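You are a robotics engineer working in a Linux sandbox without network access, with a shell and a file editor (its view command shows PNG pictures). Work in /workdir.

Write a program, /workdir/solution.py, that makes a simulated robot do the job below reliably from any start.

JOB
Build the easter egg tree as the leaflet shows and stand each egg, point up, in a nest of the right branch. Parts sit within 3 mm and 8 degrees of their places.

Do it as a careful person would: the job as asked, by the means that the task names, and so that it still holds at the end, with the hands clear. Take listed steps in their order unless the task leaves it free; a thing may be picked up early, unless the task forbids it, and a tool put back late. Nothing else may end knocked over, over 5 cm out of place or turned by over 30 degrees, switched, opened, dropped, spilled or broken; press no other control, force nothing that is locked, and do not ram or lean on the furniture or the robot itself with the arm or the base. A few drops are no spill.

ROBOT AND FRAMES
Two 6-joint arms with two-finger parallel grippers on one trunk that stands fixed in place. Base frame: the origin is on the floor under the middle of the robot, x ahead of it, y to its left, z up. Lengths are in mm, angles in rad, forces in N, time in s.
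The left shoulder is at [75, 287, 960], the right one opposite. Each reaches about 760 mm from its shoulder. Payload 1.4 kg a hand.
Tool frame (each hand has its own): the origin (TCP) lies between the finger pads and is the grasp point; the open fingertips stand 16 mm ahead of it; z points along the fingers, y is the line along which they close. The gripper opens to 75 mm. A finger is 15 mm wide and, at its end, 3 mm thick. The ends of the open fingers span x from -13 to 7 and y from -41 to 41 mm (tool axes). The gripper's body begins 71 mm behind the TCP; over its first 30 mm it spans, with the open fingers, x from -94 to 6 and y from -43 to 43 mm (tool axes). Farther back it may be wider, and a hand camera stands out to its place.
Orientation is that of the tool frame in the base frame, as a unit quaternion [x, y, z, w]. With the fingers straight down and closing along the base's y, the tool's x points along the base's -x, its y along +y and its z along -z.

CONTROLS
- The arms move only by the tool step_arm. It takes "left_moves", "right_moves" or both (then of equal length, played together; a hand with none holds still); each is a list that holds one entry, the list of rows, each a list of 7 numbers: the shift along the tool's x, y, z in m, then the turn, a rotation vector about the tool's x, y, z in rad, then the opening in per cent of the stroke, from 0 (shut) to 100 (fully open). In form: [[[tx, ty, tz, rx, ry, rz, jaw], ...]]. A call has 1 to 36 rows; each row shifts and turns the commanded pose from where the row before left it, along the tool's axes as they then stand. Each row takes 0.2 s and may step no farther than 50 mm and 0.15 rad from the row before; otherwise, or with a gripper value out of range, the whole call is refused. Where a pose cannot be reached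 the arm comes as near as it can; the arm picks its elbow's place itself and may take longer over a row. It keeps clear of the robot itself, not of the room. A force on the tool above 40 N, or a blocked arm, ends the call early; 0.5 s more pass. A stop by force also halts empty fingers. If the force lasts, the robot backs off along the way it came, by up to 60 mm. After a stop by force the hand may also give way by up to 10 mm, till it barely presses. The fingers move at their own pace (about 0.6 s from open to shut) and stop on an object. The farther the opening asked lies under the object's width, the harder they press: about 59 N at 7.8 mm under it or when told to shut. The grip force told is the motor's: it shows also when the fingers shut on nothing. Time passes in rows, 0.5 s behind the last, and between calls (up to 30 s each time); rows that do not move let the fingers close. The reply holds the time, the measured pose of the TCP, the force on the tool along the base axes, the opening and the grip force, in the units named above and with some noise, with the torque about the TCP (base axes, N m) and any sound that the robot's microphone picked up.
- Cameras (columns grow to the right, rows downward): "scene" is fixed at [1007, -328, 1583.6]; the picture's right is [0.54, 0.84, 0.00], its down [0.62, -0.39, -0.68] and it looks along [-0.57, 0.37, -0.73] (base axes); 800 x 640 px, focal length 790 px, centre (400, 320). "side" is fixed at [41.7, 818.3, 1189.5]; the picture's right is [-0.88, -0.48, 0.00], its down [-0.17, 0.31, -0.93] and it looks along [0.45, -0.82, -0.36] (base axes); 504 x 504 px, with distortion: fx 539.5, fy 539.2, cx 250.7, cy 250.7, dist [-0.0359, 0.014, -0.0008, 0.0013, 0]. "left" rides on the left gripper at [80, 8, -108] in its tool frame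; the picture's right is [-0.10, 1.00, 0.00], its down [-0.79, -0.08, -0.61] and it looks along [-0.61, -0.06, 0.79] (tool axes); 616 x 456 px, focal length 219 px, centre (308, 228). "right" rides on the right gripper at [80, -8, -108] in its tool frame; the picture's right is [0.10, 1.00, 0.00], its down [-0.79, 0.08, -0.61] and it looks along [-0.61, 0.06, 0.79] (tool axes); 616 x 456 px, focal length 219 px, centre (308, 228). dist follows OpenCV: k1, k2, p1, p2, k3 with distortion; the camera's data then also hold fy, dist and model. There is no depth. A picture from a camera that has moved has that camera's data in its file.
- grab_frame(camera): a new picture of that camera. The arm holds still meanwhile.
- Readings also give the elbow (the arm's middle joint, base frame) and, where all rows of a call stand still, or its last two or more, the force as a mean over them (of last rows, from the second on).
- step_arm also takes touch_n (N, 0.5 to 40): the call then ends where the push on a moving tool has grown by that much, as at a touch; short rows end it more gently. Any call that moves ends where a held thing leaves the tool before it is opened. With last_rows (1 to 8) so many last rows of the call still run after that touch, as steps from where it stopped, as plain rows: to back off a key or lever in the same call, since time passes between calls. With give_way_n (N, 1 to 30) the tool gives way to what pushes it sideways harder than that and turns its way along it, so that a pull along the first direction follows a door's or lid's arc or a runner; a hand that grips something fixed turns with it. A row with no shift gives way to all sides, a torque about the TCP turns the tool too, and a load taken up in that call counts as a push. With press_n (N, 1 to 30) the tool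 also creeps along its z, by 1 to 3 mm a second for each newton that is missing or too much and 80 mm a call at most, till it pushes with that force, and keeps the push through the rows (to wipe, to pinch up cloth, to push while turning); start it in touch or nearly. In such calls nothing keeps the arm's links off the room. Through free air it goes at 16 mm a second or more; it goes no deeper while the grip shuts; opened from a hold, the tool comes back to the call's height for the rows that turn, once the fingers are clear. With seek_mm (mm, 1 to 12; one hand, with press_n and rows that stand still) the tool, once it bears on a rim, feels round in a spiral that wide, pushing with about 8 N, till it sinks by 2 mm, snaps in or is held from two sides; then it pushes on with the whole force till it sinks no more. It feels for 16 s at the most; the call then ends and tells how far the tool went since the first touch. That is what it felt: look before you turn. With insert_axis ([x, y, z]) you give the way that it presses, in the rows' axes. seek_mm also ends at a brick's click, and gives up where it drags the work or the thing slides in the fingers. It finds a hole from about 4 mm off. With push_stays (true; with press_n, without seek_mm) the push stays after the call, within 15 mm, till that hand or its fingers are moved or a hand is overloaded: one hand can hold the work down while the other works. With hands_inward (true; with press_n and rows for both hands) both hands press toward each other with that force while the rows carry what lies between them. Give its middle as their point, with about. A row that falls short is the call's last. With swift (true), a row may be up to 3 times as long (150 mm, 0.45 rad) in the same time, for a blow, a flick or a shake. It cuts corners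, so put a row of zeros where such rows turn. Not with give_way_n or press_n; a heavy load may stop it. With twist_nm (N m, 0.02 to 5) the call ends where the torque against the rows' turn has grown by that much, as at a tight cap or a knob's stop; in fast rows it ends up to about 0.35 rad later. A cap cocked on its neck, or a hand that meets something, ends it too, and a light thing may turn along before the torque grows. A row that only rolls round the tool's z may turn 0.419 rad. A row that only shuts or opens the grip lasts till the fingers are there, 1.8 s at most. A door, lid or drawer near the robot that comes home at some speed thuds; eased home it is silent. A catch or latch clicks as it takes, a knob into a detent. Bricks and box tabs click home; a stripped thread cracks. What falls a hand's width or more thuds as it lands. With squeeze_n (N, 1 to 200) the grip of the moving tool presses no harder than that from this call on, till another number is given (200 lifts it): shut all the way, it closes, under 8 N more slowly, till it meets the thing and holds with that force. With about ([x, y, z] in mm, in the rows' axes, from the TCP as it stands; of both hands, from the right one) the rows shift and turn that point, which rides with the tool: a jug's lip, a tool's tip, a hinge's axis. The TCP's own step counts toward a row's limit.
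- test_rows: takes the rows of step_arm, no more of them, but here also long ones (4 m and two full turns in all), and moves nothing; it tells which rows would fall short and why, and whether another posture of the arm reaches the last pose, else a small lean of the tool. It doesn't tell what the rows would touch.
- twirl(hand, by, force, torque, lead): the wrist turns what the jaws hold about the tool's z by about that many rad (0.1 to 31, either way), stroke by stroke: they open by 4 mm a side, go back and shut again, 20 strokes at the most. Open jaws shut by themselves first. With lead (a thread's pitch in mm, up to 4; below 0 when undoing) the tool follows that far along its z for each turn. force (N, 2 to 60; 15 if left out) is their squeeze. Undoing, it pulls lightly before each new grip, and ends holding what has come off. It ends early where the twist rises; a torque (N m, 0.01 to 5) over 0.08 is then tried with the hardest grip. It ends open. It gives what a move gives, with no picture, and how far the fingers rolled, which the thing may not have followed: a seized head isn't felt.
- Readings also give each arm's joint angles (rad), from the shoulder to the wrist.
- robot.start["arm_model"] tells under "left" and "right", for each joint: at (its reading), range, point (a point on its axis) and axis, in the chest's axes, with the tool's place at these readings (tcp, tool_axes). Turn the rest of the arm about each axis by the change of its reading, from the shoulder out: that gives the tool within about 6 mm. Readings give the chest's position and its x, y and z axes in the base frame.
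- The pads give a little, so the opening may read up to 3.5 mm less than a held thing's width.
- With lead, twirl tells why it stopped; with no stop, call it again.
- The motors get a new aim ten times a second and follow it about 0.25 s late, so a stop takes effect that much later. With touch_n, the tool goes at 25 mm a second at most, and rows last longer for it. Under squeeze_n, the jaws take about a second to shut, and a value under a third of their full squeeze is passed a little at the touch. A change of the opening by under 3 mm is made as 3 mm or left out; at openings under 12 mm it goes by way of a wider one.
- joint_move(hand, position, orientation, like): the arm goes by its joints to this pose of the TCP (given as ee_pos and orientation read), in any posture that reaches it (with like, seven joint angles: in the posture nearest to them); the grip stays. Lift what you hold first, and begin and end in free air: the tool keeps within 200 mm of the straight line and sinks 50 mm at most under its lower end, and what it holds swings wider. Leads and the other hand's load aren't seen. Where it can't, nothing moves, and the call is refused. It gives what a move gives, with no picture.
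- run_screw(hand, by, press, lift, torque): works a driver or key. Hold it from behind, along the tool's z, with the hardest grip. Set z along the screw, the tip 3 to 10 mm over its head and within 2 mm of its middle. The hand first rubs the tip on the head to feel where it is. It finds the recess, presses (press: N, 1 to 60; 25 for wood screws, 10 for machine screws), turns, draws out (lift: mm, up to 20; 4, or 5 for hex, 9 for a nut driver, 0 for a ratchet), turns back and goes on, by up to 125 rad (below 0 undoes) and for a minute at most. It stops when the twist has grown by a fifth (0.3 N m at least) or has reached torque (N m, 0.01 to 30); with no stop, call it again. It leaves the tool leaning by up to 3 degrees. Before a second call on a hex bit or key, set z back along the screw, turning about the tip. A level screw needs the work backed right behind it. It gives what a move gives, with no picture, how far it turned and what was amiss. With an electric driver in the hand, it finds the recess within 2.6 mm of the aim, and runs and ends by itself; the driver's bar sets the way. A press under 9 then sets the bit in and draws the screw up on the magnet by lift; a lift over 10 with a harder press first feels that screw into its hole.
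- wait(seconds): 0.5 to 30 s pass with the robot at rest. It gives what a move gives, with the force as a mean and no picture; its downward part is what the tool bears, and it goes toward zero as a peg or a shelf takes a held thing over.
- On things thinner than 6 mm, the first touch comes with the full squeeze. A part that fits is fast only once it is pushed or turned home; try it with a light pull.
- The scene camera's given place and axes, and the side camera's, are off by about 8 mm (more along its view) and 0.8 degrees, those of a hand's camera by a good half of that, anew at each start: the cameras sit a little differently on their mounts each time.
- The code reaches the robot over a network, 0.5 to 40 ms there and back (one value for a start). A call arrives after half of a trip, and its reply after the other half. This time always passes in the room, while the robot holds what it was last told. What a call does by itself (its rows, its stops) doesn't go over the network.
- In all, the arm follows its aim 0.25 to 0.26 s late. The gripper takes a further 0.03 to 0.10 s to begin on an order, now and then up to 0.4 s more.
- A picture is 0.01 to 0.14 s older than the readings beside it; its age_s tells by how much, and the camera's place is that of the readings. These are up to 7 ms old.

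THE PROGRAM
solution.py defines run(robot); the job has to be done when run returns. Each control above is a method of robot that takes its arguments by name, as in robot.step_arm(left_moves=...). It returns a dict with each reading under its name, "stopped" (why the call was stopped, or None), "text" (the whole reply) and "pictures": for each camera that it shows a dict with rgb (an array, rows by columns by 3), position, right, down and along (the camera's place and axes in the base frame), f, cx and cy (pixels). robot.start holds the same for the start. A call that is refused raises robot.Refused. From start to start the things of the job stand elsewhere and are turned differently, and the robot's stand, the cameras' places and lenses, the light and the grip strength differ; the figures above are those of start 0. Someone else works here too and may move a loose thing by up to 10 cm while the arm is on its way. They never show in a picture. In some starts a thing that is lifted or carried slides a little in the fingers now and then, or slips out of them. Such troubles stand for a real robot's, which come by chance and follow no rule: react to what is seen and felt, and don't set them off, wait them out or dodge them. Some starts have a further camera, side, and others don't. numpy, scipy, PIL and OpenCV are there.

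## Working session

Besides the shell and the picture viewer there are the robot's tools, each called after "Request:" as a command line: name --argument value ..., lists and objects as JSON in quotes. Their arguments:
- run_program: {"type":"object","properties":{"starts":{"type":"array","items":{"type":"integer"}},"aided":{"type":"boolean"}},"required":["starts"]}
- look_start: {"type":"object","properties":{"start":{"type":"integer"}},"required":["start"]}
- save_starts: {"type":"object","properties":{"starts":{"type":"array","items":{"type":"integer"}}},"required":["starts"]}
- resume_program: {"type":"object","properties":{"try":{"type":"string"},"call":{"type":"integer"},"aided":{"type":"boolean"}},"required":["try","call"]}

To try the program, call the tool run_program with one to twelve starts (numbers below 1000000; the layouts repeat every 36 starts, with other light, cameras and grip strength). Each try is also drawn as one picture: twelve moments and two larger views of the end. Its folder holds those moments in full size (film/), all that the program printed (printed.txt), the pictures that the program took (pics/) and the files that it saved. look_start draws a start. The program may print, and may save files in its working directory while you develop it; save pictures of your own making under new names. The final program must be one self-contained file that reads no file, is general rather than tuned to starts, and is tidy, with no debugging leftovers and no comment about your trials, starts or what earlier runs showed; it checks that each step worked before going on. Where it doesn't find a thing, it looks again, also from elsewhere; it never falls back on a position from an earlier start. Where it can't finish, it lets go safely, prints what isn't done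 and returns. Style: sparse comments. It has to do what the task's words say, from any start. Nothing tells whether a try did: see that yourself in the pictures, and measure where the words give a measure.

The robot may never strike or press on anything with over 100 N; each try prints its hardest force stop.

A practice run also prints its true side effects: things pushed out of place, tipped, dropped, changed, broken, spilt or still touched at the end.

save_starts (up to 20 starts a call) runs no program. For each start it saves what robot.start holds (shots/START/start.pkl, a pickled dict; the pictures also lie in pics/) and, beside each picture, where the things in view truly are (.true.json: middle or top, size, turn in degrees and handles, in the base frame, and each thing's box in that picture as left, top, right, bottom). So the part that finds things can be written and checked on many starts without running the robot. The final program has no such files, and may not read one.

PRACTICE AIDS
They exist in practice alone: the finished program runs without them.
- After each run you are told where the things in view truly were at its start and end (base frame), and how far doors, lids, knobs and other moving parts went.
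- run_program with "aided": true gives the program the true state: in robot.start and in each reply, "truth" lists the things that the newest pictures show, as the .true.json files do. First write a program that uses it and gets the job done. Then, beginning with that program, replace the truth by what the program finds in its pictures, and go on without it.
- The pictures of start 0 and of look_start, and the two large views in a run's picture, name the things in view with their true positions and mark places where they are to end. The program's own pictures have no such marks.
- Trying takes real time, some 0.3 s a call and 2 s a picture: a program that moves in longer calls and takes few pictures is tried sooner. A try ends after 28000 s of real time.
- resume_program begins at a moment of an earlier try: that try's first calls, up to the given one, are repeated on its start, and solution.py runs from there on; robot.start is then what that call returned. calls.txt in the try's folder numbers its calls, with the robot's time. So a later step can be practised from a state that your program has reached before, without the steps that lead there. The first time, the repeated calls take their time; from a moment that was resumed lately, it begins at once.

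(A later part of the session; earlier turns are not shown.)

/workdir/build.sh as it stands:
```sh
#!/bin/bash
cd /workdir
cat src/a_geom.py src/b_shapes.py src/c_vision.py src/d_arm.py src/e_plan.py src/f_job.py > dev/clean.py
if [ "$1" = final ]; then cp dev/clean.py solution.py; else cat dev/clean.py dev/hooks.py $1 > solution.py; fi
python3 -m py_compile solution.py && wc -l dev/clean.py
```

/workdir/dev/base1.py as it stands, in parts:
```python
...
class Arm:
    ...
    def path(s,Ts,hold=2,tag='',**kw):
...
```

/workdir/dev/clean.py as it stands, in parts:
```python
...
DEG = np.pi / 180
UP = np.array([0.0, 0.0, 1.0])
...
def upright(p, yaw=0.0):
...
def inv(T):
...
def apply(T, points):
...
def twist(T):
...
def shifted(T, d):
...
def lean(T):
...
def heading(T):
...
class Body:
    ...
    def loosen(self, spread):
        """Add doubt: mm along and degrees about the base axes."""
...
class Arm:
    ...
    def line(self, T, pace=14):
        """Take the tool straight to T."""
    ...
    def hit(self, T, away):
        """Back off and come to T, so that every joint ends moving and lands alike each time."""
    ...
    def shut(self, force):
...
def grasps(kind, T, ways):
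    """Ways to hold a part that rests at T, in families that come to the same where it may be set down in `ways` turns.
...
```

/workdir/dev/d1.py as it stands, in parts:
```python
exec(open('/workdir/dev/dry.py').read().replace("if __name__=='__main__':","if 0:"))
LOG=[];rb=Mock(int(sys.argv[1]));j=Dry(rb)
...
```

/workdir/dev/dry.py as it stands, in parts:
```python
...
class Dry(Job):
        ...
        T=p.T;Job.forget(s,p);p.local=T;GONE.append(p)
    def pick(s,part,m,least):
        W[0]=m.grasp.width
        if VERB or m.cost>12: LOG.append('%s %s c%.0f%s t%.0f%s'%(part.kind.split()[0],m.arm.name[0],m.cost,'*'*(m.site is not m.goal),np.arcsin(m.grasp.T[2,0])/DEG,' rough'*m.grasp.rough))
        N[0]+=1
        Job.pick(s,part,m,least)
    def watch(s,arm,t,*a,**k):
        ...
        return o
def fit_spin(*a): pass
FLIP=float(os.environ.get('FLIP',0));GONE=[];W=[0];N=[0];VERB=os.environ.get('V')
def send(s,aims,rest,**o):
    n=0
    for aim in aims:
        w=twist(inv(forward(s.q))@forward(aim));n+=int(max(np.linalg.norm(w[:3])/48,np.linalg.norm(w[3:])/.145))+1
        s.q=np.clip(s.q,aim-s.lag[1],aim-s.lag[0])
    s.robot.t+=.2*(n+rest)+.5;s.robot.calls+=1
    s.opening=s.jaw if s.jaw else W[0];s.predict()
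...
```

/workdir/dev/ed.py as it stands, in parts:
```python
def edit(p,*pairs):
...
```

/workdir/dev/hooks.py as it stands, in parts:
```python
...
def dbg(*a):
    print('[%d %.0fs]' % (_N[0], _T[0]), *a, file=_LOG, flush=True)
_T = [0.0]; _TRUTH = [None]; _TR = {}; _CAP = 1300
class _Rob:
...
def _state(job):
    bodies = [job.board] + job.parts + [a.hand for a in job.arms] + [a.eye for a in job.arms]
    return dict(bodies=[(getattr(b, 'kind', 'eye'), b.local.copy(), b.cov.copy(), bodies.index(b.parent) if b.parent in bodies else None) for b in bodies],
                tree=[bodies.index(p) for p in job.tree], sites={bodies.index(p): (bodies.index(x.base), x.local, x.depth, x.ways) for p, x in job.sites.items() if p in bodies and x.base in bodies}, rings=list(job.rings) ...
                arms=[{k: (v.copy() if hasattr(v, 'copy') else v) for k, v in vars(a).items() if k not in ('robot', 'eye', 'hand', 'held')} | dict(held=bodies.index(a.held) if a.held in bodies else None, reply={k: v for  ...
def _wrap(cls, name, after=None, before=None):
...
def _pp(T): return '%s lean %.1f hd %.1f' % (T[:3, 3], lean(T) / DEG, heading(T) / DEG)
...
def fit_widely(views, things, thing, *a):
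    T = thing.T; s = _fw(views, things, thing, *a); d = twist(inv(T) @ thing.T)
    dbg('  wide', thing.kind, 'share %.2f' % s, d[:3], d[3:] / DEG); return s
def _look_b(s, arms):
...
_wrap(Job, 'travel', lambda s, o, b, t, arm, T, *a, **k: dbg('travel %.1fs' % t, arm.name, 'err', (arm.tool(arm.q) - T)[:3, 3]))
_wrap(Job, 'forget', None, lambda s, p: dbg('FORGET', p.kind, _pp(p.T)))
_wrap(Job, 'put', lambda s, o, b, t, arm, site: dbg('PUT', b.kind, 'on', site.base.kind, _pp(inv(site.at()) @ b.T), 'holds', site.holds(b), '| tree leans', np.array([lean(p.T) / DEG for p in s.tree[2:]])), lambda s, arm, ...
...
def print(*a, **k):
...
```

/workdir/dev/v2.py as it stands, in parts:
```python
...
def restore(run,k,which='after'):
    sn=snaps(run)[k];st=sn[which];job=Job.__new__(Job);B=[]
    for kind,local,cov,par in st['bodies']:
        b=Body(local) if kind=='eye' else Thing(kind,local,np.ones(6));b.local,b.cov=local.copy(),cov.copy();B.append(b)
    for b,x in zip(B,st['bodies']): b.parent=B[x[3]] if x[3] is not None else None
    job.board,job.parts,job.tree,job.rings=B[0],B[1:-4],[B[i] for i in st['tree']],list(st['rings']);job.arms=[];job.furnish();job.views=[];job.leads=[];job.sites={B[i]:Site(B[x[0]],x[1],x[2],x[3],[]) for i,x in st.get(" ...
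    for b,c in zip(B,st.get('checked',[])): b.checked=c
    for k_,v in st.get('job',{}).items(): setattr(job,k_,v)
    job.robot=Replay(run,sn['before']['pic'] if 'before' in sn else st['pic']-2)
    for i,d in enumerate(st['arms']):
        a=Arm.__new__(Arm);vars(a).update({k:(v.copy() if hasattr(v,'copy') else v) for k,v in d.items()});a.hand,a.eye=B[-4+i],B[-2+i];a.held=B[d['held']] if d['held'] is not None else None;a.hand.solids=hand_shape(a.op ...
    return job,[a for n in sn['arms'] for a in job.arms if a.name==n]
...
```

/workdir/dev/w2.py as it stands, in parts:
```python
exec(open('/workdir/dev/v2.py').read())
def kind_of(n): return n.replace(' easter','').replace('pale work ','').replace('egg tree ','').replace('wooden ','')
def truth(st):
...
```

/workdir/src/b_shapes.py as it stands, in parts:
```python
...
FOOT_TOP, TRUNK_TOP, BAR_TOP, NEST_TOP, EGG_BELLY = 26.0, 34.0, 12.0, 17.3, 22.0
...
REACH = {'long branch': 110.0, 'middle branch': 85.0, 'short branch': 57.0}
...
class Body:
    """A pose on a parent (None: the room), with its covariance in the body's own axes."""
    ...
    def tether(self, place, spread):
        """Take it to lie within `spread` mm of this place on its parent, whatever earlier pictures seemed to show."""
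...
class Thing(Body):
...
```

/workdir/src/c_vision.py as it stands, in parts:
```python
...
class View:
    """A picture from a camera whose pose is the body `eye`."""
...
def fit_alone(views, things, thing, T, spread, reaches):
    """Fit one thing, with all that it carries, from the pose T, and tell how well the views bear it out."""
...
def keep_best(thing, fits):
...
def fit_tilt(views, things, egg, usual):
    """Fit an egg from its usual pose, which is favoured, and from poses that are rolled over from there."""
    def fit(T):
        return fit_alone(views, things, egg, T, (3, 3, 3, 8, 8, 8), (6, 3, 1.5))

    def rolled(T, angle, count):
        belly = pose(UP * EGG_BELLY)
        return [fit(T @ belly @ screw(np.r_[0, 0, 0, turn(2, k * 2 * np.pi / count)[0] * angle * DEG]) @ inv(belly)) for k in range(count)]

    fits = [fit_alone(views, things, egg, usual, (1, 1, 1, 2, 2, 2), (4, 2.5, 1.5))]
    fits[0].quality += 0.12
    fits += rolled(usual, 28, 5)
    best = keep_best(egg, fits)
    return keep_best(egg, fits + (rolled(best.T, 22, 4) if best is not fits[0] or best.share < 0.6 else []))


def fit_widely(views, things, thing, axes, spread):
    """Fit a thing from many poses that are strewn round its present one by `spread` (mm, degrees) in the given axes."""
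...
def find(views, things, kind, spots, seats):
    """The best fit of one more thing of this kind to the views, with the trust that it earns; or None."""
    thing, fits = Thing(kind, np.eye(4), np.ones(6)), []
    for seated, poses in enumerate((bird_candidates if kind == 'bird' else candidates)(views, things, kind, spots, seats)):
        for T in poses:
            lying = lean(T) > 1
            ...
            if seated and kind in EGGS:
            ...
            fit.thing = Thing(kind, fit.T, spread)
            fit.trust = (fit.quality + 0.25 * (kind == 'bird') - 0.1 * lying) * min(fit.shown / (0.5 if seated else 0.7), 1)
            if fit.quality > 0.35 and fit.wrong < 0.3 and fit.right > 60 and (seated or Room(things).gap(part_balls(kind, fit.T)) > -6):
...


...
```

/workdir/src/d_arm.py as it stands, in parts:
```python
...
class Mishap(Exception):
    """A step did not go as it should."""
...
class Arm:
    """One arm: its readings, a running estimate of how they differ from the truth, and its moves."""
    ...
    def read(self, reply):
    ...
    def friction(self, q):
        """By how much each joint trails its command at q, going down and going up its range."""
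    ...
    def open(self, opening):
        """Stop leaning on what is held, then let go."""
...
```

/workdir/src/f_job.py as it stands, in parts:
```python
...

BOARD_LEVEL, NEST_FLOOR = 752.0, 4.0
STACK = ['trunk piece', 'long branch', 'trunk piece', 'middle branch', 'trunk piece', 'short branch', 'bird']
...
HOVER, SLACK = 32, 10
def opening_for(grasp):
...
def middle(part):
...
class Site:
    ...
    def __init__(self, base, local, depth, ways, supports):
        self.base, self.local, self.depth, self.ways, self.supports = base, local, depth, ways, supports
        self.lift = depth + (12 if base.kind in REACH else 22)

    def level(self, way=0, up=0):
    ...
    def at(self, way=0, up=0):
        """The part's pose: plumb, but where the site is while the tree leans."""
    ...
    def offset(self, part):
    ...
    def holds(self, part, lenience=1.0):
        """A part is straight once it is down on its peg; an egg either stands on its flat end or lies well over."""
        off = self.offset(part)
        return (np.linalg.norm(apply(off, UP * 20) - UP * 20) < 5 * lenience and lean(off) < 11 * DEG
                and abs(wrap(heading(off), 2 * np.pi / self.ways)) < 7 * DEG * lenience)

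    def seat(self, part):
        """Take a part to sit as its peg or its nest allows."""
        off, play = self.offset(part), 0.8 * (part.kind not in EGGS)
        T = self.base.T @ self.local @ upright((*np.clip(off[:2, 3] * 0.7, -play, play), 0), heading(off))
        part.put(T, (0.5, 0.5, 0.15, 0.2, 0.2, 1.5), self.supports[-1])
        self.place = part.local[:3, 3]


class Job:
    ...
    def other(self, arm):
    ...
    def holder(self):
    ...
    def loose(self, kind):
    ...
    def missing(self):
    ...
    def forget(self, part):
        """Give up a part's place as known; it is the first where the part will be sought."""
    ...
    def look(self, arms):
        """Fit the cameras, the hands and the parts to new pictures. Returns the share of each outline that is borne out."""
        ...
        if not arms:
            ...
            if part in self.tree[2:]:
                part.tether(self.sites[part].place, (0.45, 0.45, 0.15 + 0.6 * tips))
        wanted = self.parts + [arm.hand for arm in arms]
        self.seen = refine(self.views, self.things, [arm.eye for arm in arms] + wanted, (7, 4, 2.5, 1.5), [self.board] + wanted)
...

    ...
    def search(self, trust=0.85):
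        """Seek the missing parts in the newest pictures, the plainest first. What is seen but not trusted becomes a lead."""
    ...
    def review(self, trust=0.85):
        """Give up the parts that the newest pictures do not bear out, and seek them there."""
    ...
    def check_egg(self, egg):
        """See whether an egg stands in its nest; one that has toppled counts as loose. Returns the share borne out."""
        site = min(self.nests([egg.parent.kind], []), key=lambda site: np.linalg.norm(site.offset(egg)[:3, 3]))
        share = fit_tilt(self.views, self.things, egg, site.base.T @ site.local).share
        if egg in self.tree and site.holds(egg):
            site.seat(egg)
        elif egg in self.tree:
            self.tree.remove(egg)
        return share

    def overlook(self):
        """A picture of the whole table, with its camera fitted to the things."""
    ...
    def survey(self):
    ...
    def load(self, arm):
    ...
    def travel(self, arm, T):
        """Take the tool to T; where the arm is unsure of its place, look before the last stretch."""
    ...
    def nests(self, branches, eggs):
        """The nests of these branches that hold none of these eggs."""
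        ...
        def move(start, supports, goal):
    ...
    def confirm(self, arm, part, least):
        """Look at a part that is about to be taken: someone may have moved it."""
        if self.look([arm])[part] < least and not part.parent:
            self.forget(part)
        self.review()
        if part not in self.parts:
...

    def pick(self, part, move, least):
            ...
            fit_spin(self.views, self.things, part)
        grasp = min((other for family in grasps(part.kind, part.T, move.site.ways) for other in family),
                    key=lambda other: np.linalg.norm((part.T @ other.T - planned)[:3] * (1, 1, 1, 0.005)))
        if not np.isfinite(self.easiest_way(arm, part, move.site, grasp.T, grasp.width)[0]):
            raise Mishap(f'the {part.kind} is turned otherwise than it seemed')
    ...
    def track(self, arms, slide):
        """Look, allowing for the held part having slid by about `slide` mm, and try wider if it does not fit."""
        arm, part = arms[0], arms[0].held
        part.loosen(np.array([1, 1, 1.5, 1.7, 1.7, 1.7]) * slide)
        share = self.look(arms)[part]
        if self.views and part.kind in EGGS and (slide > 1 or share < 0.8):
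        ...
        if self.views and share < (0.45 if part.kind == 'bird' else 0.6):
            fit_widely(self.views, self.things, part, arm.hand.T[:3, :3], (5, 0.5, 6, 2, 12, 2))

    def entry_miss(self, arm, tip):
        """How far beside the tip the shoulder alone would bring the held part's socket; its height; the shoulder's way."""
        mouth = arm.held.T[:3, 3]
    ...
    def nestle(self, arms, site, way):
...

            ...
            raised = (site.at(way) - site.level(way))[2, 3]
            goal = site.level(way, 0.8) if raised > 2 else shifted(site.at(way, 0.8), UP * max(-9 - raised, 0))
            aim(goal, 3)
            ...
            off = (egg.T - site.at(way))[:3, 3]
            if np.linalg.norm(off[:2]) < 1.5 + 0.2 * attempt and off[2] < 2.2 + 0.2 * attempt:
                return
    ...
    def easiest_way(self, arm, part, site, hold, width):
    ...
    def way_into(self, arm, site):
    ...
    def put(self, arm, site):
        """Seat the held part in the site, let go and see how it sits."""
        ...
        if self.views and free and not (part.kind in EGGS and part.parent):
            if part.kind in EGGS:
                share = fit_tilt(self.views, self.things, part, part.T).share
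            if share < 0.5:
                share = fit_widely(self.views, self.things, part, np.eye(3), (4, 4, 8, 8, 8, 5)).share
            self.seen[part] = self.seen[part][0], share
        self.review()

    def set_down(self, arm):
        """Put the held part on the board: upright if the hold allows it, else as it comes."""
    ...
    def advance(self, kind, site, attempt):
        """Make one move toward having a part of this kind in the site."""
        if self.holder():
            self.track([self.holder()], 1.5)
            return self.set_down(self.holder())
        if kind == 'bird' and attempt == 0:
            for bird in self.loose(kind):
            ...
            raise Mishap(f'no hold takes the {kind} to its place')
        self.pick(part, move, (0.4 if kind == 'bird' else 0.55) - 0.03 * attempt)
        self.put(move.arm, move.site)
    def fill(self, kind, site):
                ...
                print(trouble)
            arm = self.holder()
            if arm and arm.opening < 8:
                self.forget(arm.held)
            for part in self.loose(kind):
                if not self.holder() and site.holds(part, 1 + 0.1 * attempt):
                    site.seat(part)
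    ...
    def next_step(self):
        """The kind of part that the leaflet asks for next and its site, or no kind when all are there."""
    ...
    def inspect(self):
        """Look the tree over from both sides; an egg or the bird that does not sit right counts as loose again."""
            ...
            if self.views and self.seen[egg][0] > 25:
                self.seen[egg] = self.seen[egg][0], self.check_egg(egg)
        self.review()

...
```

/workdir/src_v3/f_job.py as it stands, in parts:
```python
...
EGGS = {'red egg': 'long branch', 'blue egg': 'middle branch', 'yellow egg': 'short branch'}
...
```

```bash
cd /workdir; export OMP_NUM_THREADS=1; cat > /tmp/e2.py <<'E'
import sys;sys.path.insert(0,'/workdir/dev')
from ed import edit
edit('src/f_job.py',
('752.0, 4.0','752.0, 5.7'),
('''        self.lift = depth + (12 if base.kind in REACH else 22)
''','''        self.lift, self.play = (depth + 14, 1.5) if base.kind in REACH else (depth + 22, 0.8)
'''),
('''        off, play = self.offset(part), 0.8 * (part.kind not in EGGS)
        T = self.base.T @ self.local @ upright((*np.clip(off[:2, 3] * 0.7, -play, play), 0), heading(off))
''','''        off = self.offset(part)
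        T = self.base.T @ self.local @ upright((*np.clip(off[:2, 3] * 0.7, -self.play, self.play), 0), heading(off))
'''),
('''                part.tether(self.sites[part].place, (0.45, 0.45, 0.15 + 0.6 * tips))
''','''                site = self.sites[part]
                part.tether(site.place, (0.6 * site.play, 0.6 * site.play, 0.2 + 0.6 * tips))
'''),
('''site.level(way, 0.8) if raised > 2 else shifted(site.at(way, 0.8), UP * max(-9 - raised, 0))''','''site.level(way) if raised > 2 else shifted(site.at(way), UP * max(-9 - raised, 0))'''),
('''< 1.5 + 0.2 * attempt and off[2] < 2.2 + 0.2 * attempt''','''< 1.3 + 0.2 * attempt and off[2] < 1.5 + 0.2 * attempt'''),
('''            site.seat(egg)
        elif''','''            self.sites[egg].seat(egg)
        elif'''),
)
edit('dev/dry.py',('aim-s.lag[1],aim-s.lag[0]','aim-s.friction(aim)[1],aim-s.friction(aim)[0]'),
('def fit_spin(*a): pass','def fit_spin(*a): pass\nDry.search=lambda s,*a:None'))
edit('dev/hooks.py',("dbg('  wide', thing.kind, 'share %.2f' % s, d[:3], d[3:] / DEG); return s","""dbg('  wide', thing.kind, 'share %.2f' % s.share, d[:3], d[3:] / DEG); return s
_fl = fit_tilt
def fit_tilt(views, things, egg, usual):
    t = _tm.process_time(); s = _fl(views, things, egg, usual); d = inv(usual) @ egg.T
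    dbg('  tilt', egg.kind, 'share %.2f q %.2f' % (s.share, s.quality), _pp(d), '%.1fs' % (_tm.process_time() - t)); return s"""),
("x.local, x.depth, x.ways) for","x.local, x.depth, x.ways, x.place) for"),
("rings=list(job.rings),","rings=list(job.rings), overseer=job.overseer.T,"),
("_wrap(Job, 'forget'","_wrap(Job, 'overlook', lambda s, *a: dbg('OVERLOOK'))\n_wrap(Job, 'forget'"),
("_CAP = 1300","_CAP = 1150"))
edit('dev/v2.py',("""    for b,c in zip(B,st.get('checked',[]))""","""    for i,x in st.get('sites',{}).items():
        if len(x)>4: job.sites[B[i]].place=x[4];job.sites[B[i]].supports=[B[i].parent]
    job.overseer=Body(st.get('overseer',np.eye(4)));job.seen={}
    for b,c in zip(B,st.get('checked',[]))"""))
E
python3 /tmp/e2.py; ./build.sh; cat > dev/w7.py <<'E'
# the survey, on the start pictures (arms not moved)
exec(open('/workdir/dev/w2.py').read().split("if __name__")[0])
class Rb:
    def __init__(s,st): s.start=st
    def grab_frame(s,camera): return s.start
Arm.follow=lambda *a,**k:None
Job.examine=lambda *a,**k:None
M=[];_l=View.locate
def loc(s,*a):
    m=_l(s,*a);M.append(round(float(m),2));return m
View.locate=loc
for s in map(int,sys.argv[1:]):
    st=pickle.load(open(f'/workdir/shots/{s}/start.pkl','rb'));job=Job(Rb(st));M.clear()
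    t=time.process_time();job.survey();t=time.process_time()-t
    tr=truth(s);bc=np.array(next(t['centre'] for t in tr if 'board' in t['name']));bc[2]=752;out=[];ds=[]
    for q in job.parts:
        if q.kind=='peg': continue
        d=min(np.linalg.norm(apply(job.board.T,t['centre']-bc)[:2]-middle(q)[:2])+100*((t['tilt']>5)!=(lean(q.T)>.3)) for t in tr if kind_of(t['name'])==q.kind)
        ds.append(int(d))
    print(s,'%.0fs'%t,M,np.round((job.board.T[:2,3]-bc[:2])),'hd %.0f'%(heading(job.board.T)/DEG),len(ds),sorted(ds)[-3:],flush=True)
E
(python3 dev/w7.py 0 1 2 3 4 6 14 17 18 20 25 30 > dev/a.txt &  python3 dev/w7.py 40 50 53 66 76 78 86 89 90 92 97 102 > dev/b.txt; wait); paste dev/a.txt dev/b.txt
```

```text
1822 dev/clean.py
0 27s [0.5, 0.33] [18.  6.] hd -1 14 [3, 7, 105]	40 25s [0.45, 0.38] [ 15. -17.] hd -1 9 [5, 7, 8]
1 26s [0.42, 0.2] [ 1. -1.] hd -1 11 [2, 6, 8]	50 36s [0.19, 0.04] [ 1. 42.] hd -0 2 [8, 54]
2 25s [0.52, 0.5] [-0. -4.] hd 2 14 [2, 6, 7]	53 23s [0.55, 0.36] [-8. 12.] hd 3 14 [3, 3, 7]
3 22s [0.31, 0.08] [ 4. -1.] hd 1 13 [5, 6, 7]	66 25s [0.39, 0.29] [6. 7.] hd 0 10 [4, 8, 8]
4 34s [0.38, 0.39] [  9. -27.] hd -3 13 [4, 5, 103]	76 22s [0.43, 0.31] [-2. -6.] hd -1 8 [2, 3, 7]
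6 24s [0.48, 0.45] [-4.  1.] hd 2 14 [4, 8, 109]	78 29s [0.4, 0.21] [ -1. -10.] hd 1 7 [6, 7, 8]
14 26s [0.51, 0.47] [ 1. 13.] hd 3 14 [4, 9, 107]	86 22s [0.51, 0.53] [3. 4.] hd 1 14 [106, 107, 120]
17 27s [0.48, 0.31] [ 5. -3.] hd 1 12 [3, 6, 104]	89 38s [0.34, 0.32] [-0. -2.] hd -1 6 [9, 9, 10]
18 35s [0.37, 0.15] [ 6. 11.] hd -0 11 [4, 6, 8]	90 29s [0.46, -0.27] [-0.  8.] hd 0 3 [2, 3, 7]
20 23s [0.48, 0.29] [ 3. -7.] hd 1 11 [4, 8, 111]	92 27s [0.52, 0.32] [ 3. -4.] hd 0 10 [4, 4, 7]
25 25s [0.43, 0.41] [10.  7.] hd -0 13 [4, 4, 10]	97 23s [0.45, 0.27] [17. -3.] hd -1 10 [4, 4, 8]
30 25s [0.47, 0.33] [ 6. -8.] hd -2 10 [5, 7, 100]	102 22s [0.52, 0.32] [ 8. 10.] hd -0 11 [4, 6, 9]
```

```bash
cd /workdir; export OMP_NUM_THREADS=1; sed -i 's/        ds.append(int(d))/        ds.append(int(d))\n        if d>12: out.append("%s %s lean %.0f d %.0f"%(q.kind,apply(inv(job.board.T),middle(q)).round(),lean(q.T)\/DEG,d))/; s/sorted(ds)\[-3:\],flush/out,flush/' dev/w7.py; (python3 dev/w7.py 0 4 6 14  > dev/a.txt &  python3 dev/w7.py 86 17 20 30 > dev/b.txt; wait); cat dev/a.txt dev/b.txt
```

```text
0 20s [0.5, 0.33] [18.  6.] hd -1 14 ['blue egg [ 104. -254.   21.] lean 88 d 106']
4 31s [0.38, 0.39] [  9. -27.] hd -3 13 ['yellow egg [  24. -325.   21.] lean 89 d 104']
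6 21s [0.48, 0.45] [-4.  1.] hd 2 14 ['blue egg [ 109. -250.   19.] lean 91 d 109']
14 24s [0.51, 0.47] [ 1. 13.] hd 3 14 ['red egg [ 107. -173.   22.] lean 85 d 107']
86 21s [0.51, 0.53] [3. 4.] hd 1 14 ['red egg [  27. -173.   18.] lean 94 d 107', 'red egg [ 107. -174.   21.] lean 87 d 107', 'trunk piece [ 82. -82.  13.] lean 90 d 120']
17 24s [0.48, 0.31] [ 5. -3.] hd 1 12 ['red egg [  23. -171.   16.] lean 95 d 105']
20 21s [0.48, 0.29] [ 3. -7.] hd 1 11 ['yellow egg [  27. -335.   23.] lean 84 d 112']
30 25s [0.47, 0.33] [ 6. -8.] hd -2 10 ['red egg [  20. -175.   18.] lean 92 d 100']
```

```bash
cd /workdir; export OMP_NUM_THREADS=1; cat > /tmp/e3.py <<'E'
import sys;sys.path.insert(0,'/workdir/dev')
from ed import edit
edit('src/c_vision.py',
('''    """Fit an egg from its usual pose, which is favoured, and from poses that are rolled over from there."""''','''    """Fit an egg from its usual pose, which is favoured, from its present one and from poses that are rolled over."""'''),
('''    fits = [fit_alone(views, things, egg, usual, (1, 1, 1, 2, 2, 2), (4, 2.5, 1.5))]
    fits[0].quality += 0.12
    fits += rolled(usual, 28, 5)
    best = keep_best(egg, fits)
    return keep_best(egg, fits + (rolled(best.T, 22, 4) if best is not fits[0] or best.share < 0.6 else []))
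''','''    present, cov = egg.T, egg.cov
    plain = fit_alone(views, things, egg, usual, (1, 1, 1, 2, 2, 2), (4, 2.5, 1.5))
    plain.quality += 0.12
    if np.allclose(usual, present):
        plain.T, plain.cov = present, cov
    fits = [plain, fit(present)] + rolled(usual, 28, 5)
    if keep_best(egg, fits).share < 0.75:
        fits += rolled(usual, 75, 7)
    best = keep_best(egg, fits)
    return best if best is plain else keep_best(egg, fits + rolled(best.T, 20, 4))
'''),
('''(fit.quality + 0.25 * (kind == 'bird') - 0.1 * lying)''','''(fit.quality + 0.25 * (kind == 'bird') - (0.25 if kind in EGGS else 0.1) * lying)'''),
)
edit('src/f_job.py',
('''        """See whether an egg stands in its nest; one that has toppled counts as loose. Returns the share borne out."""
        site = min(self.nests([egg.parent.kind], []), key=lambda site: np.linalg.norm(site.offset(egg)[:3, 3]))
        share = fit_tilt(self.views, self.things, egg, site.base.T @ site.local).share
        if egg in self.tree and site.holds(egg):
            self.sites[egg].seat(egg)
        elif egg in self.tree:
            self.tree.remove(egg)
        return share
''','''        """See whether an egg stands upright; one that has toppled counts as loose. Returns the share borne out."""
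        standing = upright((*apply(egg.T, UP * EGG_BELLY)[:2], BOARD_LEVEL))
        if egg.parent:
            standing = min((site.base.T @ site.local for site in self.nests([egg.parent.kind], [])),
                           key=lambda T: np.linalg.norm((T - egg.T)[:3, 3]))
        share = fit_tilt(self.views, self.things, egg, standing).share
        self.seen[egg] = self.seen[egg][0], share
        if egg in self.tree and self.sites[egg].holds(egg):
            self.sites[egg].seat(egg)
        elif egg in self.tree:
            self.tree.remove(egg)
        return share
'''),
('''        if self.look([arm])[part] < least and not part.parent:
            self.forget(part)
''','''        share = self.look([arm])[part]
        if self.views and part.kind in EGGS and not part.parent and (share < 0.75 or lean(part.T) > 0.1):
            share = self.check_egg(part)
        if share < least and not part.parent:
            self.forget(part)
'''),
('''            if part.kind in EGGS:
                share = fit_tilt(self.views, self.things, part, part.T).share
            if share < 0.5:
                share = fit_widely(self.views, self.things, part, np.eye(3), (4, 4, 8, 8, 8, 5)).share
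            self.seen[part] = self.seen[part][0], share
''','''            if part.kind in EGGS:
                self.check_egg(part)
            elif share < 0.5:
                self.seen[part] = self.seen[part][0], fit_widely(self.views, self.things, part, np.eye(3), (4, 4, 8, 8, 8, 5)).share
'''),
('''                self.seen[egg] = self.seen[egg][0], self.check_egg(egg)
''','''                self.check_egg(egg)
'''),
('''        grasp = min((other for family''','''        if move.site.holds(part):
            raise Mishap(f'the {part.kind} is in its place after all')
        grasp = min((other for family'''),
('''        if not np.isfinite(self.easiest_way(''','''        if np.trace((part.T @ grasp.T)[:3, :3].T @ planned[:3, :3]) < 2.6 or not np.isfinite(self.easiest_way('''),
)
E
python3 /tmp/e3.py; ./build.sh; sed -n '/def pick/,/def tool_for/p' src/f_job.py | head -22; cat dev/dryall.sh; (python3 dev/dry.py 4 14 17 0 > dev/a.txt &  python3 dev/dry.py 6 18 20 27 > dev/b.txt; wait); cat dev/a.txt dev/b.txt | cut -c1-300
```

```text
1835 dev/clean.py
    def pick(self, part, move, least):
        arm, grasp, start = move.arm, move.grasp, part.T
        planned, lying, arm.jaw = start @ grasp.T, lean(start) > 0.8, opening_for(grasp)
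        self.travel(arm, shifted(planned, UP * HOVER))
        part.loosen((3, 3, 0, 0, 0, 0 if part.kind in EGGS and not lying else 5))
        self.confirm(arm, part, least)
        if part.kind == 'trunk piece':
            fit_spin(self.views, self.things, part)
        if move.site.holds(part):
            raise Mishap(f'the {part.kind} is in its place after all')
        grasp = min((other for family in grasps(part.kind, part.T, move.site.ways) for other in family),
                    key=lambda other: np.linalg.norm((part.T @ other.T - planned)[:3] * (1, 1, 1, 0.005)))
        if np.trace((part.T @ grasp.T)[:3, :3].T @ planned[:3, :3]) < 2.6 or not np.isfinite(self.easiest_way(arm, part, move.site, grasp.T, grasp.width)[0]):
            raise Mishap(f'the {part.kind} is turned otherwise than it seemed')
        arm.line(part.T @ grasp.T)
        for _ in range(4):
            self.confirm(arm, part, least - 0.15)
            off = (part.T @ grasp.T - arm.hand.T)[:3, 3]
            if abs(off @ arm.hand.T[:3, 1]) < 2 and abs(off[2]) < 1.8 and np.linalg.norm(off) < 3:
                break
            arm.hit(part.T @ grasp.T, UP * 8)
        arm.shut(20 if part.kind in EGGS else 40)
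#!/bin/bash
cd /workdir; export OMP_NUM_THREADS=1
echo "$@" | tr ' ' '\n' | xargs -P2 -I{} sh -c 'timeout 500 python3 dev/dry.py {} 2>&1 || echo {}: TIMEOUT' > dev/dry.txt
4: picks 17 sim 533s pics 213 cpu 89s | watch True 318
14: picks 16 sim 496s pics 202 cpu 73s | long l c12* t-35 rough
17: picks 17 sim 531s pics 213 cpu 89s | watch True 301
0: picks 14 sim 465s pics 181 cpu 88s | watch True 333
6: picks 17 sim 526s pics 213 cpu 83s | watch True 302
18: picks 15 sim 481s pics 191 cpu 73s | blue r c14* t-30
20: picks 16 sim 499s pics 197 cpu 88s | blue r c14* t-30
27: picks 16 sim 521s pics 192 cpu 172s | trunk r c29* t75 | trunk r c13* t42 | watch True 356 | watch True 309 | watch True 319
```

```bash
cd /workdir; export OMP_NUM_THREADS=1; cat > /tmp/e4.py <<'E'
import sys;sys.path.insert(0,'/workdir/dev')
from ed import edit
s=open('/workdir/src/f_job.py').read()
a=s.index('    def pick(self');b=s.index("        arm.shut(20 if")
s=s[:a]+'''    def pick(self, part, move, site, least):
        arm, grasp, start = move.arm, move.grasp, part.T
        planned, lying, arm.jaw = start @ grasp.T, lean(start) > 0.8, opening_for(grasp)
        self.travel(arm, shifted(planned, UP * HOVER))
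        part.loosen((3, 3, 0, 0, 0, 0 if part.kind in EGGS and not lying else 5))
        for attempt in range(5):
            self.confirm(arm, part, least - 0.15 * bool(attempt))
            if part.kind == 'trunk piece' and not attempt:
                fit_spin(self.views, self.things, part)
            if site.holds(part):
                raise Mishap(f'the {part.kind} is in its place after all')
            grasp = min((other for family in grasps(part.kind, part.T, move.site.ways) for other in family),
                        key=lambda other: np.linalg.norm((part.T @ other.T - planned)[:3] * (1, 1, 1, 0.005)))
            goal = part.T @ grasp.T
            change, off = twist(inv(planned) @ goal), (goal - arm.hand.T)[:3, 3]
            if np.linalg.norm(change[3:]) > 30 * DEG or not np.isfinite(self.easiest_way(arm, part, move.site, grasp.T, grasp.width)[0]):
                raise Mishap(f'the {part.kind} is turned otherwise than it seemed')
            if abs(off @ arm.hand.T[:3, 1]) < 2 and abs(off[2]) < 1.8 and np.linalg.norm(off) < 3:
                break
            if attempt:
                arm.hit(goal, UP * 8)
            else:
                arm.line(goal)
'''+s[b:]
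open('/workdir/src/f_job.py','w').write(s)
edit('src/f_job.py',
('self.pick(part, move, (0.4','self.pick(part, move, site, (0.4'),
('''        if self.holder():
            self.track([self.holder()], 1.5)
            return self.set_down(self.holder())
''','''        arm = self.holder()
        if arm:
            self.track([arm], 1.5)
            return self.put(arm, site) if attempt % 2 and self.way_into(arm, site) is not None else self.set_down(arm)
'''),
('''        part.loosen(np.array([1, 1, 1.5, 1.7, 1.7, 1.7]) * slide)
''','''        hold = part.local
        part.loosen(np.array([1, 1, 1.5, 1.7, 1.7, 1.7]) * slide)
'''),
('''(5, 0.5, 6, 2, 12, 2))
''','''(5, 0.5, 6, 2, 12, 2))
        if slide <= 1 and np.linalg.norm(twist(inv(hold) @ part.local)[3:]) > 14 * DEG:
            raise Mishap(f'the {part.kind} has turned in the fingers')
'''),
)
edit('dev/dry.py',('def pick(s,part,m,least)','def pick(s,part,m,site,least)'),('Job.pick(s,part,m,least)','Job.pick(s,part,m,site,least)'))
E
python3 /tmp/e4.py; ./build.sh;  (python3 dev/dry.py 2 > dev/a.txt &  python3 dev/dry.py 13 > dev/b.txt; wait); cat dev/a.txt dev/b.txt | cut -c1-300; python3 -m pyflakes dev/clean.py 2>&1 | head
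```

```text
1841 dev/clean.py
2: picks 15 sim 479s pics 187 cpu 104s | bird r c27* t-75 rough
13: picks 15 sim 523s pics 191 cpu 99s | watch True 310 | watch True 360
python3.13: No module named pyflakes
```

```bash
cd /workdir; export OMP_NUM_THREADS=1; cat > dev/w8.py <<'E'
exec(open('/workdir/dev/w2.py').read().split("if __name__")[0])
class Rb:
    def __init__(s,st): s.start=st
    def grab_frame(s,camera): return s.start
Arm.follow=lambda *a,**k:None
Job.examine=lambda *a,**k:None
st=pickle.load(open(f'/workdir/shots/0/start.pkl','rb'));job=Job(Rb(st));job.survey()
print({k.kind:round(float(v),2) for k,v in job.look(job.arms).items()})
for e in job.parts:
    if e.kind in EGGS:
        t=time.process_time();l=lean(e.T)/DEG;s=job.check_egg(e);print(e.kind,'%.0f->%.0f'%(l,lean(e.T)/DEG),round(s,2),'%.1fs'%(time.process_time()-t))
job.review()
job.forget(job.loose('red egg')[0]);job.forget(job.loose('bird')[0]);job.leads=[];job.overlook();job.search(np.inf);print([(l.kind,middle(l).round()) for l in job.leads])
job.look(job.arms);job.review()
# put everything on the tree in thought
while True:
    k,site=job.next_step()
    if not k: break
    p=(job.loose(k) or [None])[0]
    if p is None: p=Thing(k,np.eye(4),np.ones(6));job.parts.append(p)
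    p.put(site.at(),np.ones(6),site.supports[-1]);assert site.holds(p);site.seat(p);job.tree.append(p);job.sites[p]=site
job.watch=lambda *a:True
job.inspect();print([p.kind for p in job.tree],job.missing())
E
python3 dev/w8.py
```

```text
{'board': 0.99, 'fixture': 0.0, 'short branch': 0.94, 'yellow egg': 1.0, 'foot': 0.88, 'peg': 0.94, 'bird': 0.95, 'middle branch': 0.84, 'trunk piece': 0.84, 'long branch': 0.85, 'red egg': 1.0, 'blue egg': 0.76, 'hand': 0.94}
yellow egg 0->0 0.94 0.2s
red egg 0->0 0.84 0.2s
blue egg 0->15 0.86 0.3s
yellow egg 0->0 0.94 0.2s
red egg 0->0 1.0 0.2s
[('blue egg', array([ 533., -185.,  779.])), ('red egg', array([ 454., -109.,  779.]))]
['foot', 'peg', 'trunk piece', 'long branch', 'trunk piece', 'middle branch', 'trunk piece', 'short branch', 'bird', 'red egg', 'blue egg'] []
```

```bash
cd /workdir; sed -i 's/usual, (1, 1, 1, 2, 2, 2), (4, 2.5, 1.5))/usual, (2, 2, 1, 2, 2, 2), (5, 2.5, 1.5))/' src/c_vision.py; ./build.sh; df -h /workdir | tail -1
```

```text
1841 dev/clean.py
/dev/vda        252G  2.3G   79G   3% /
```

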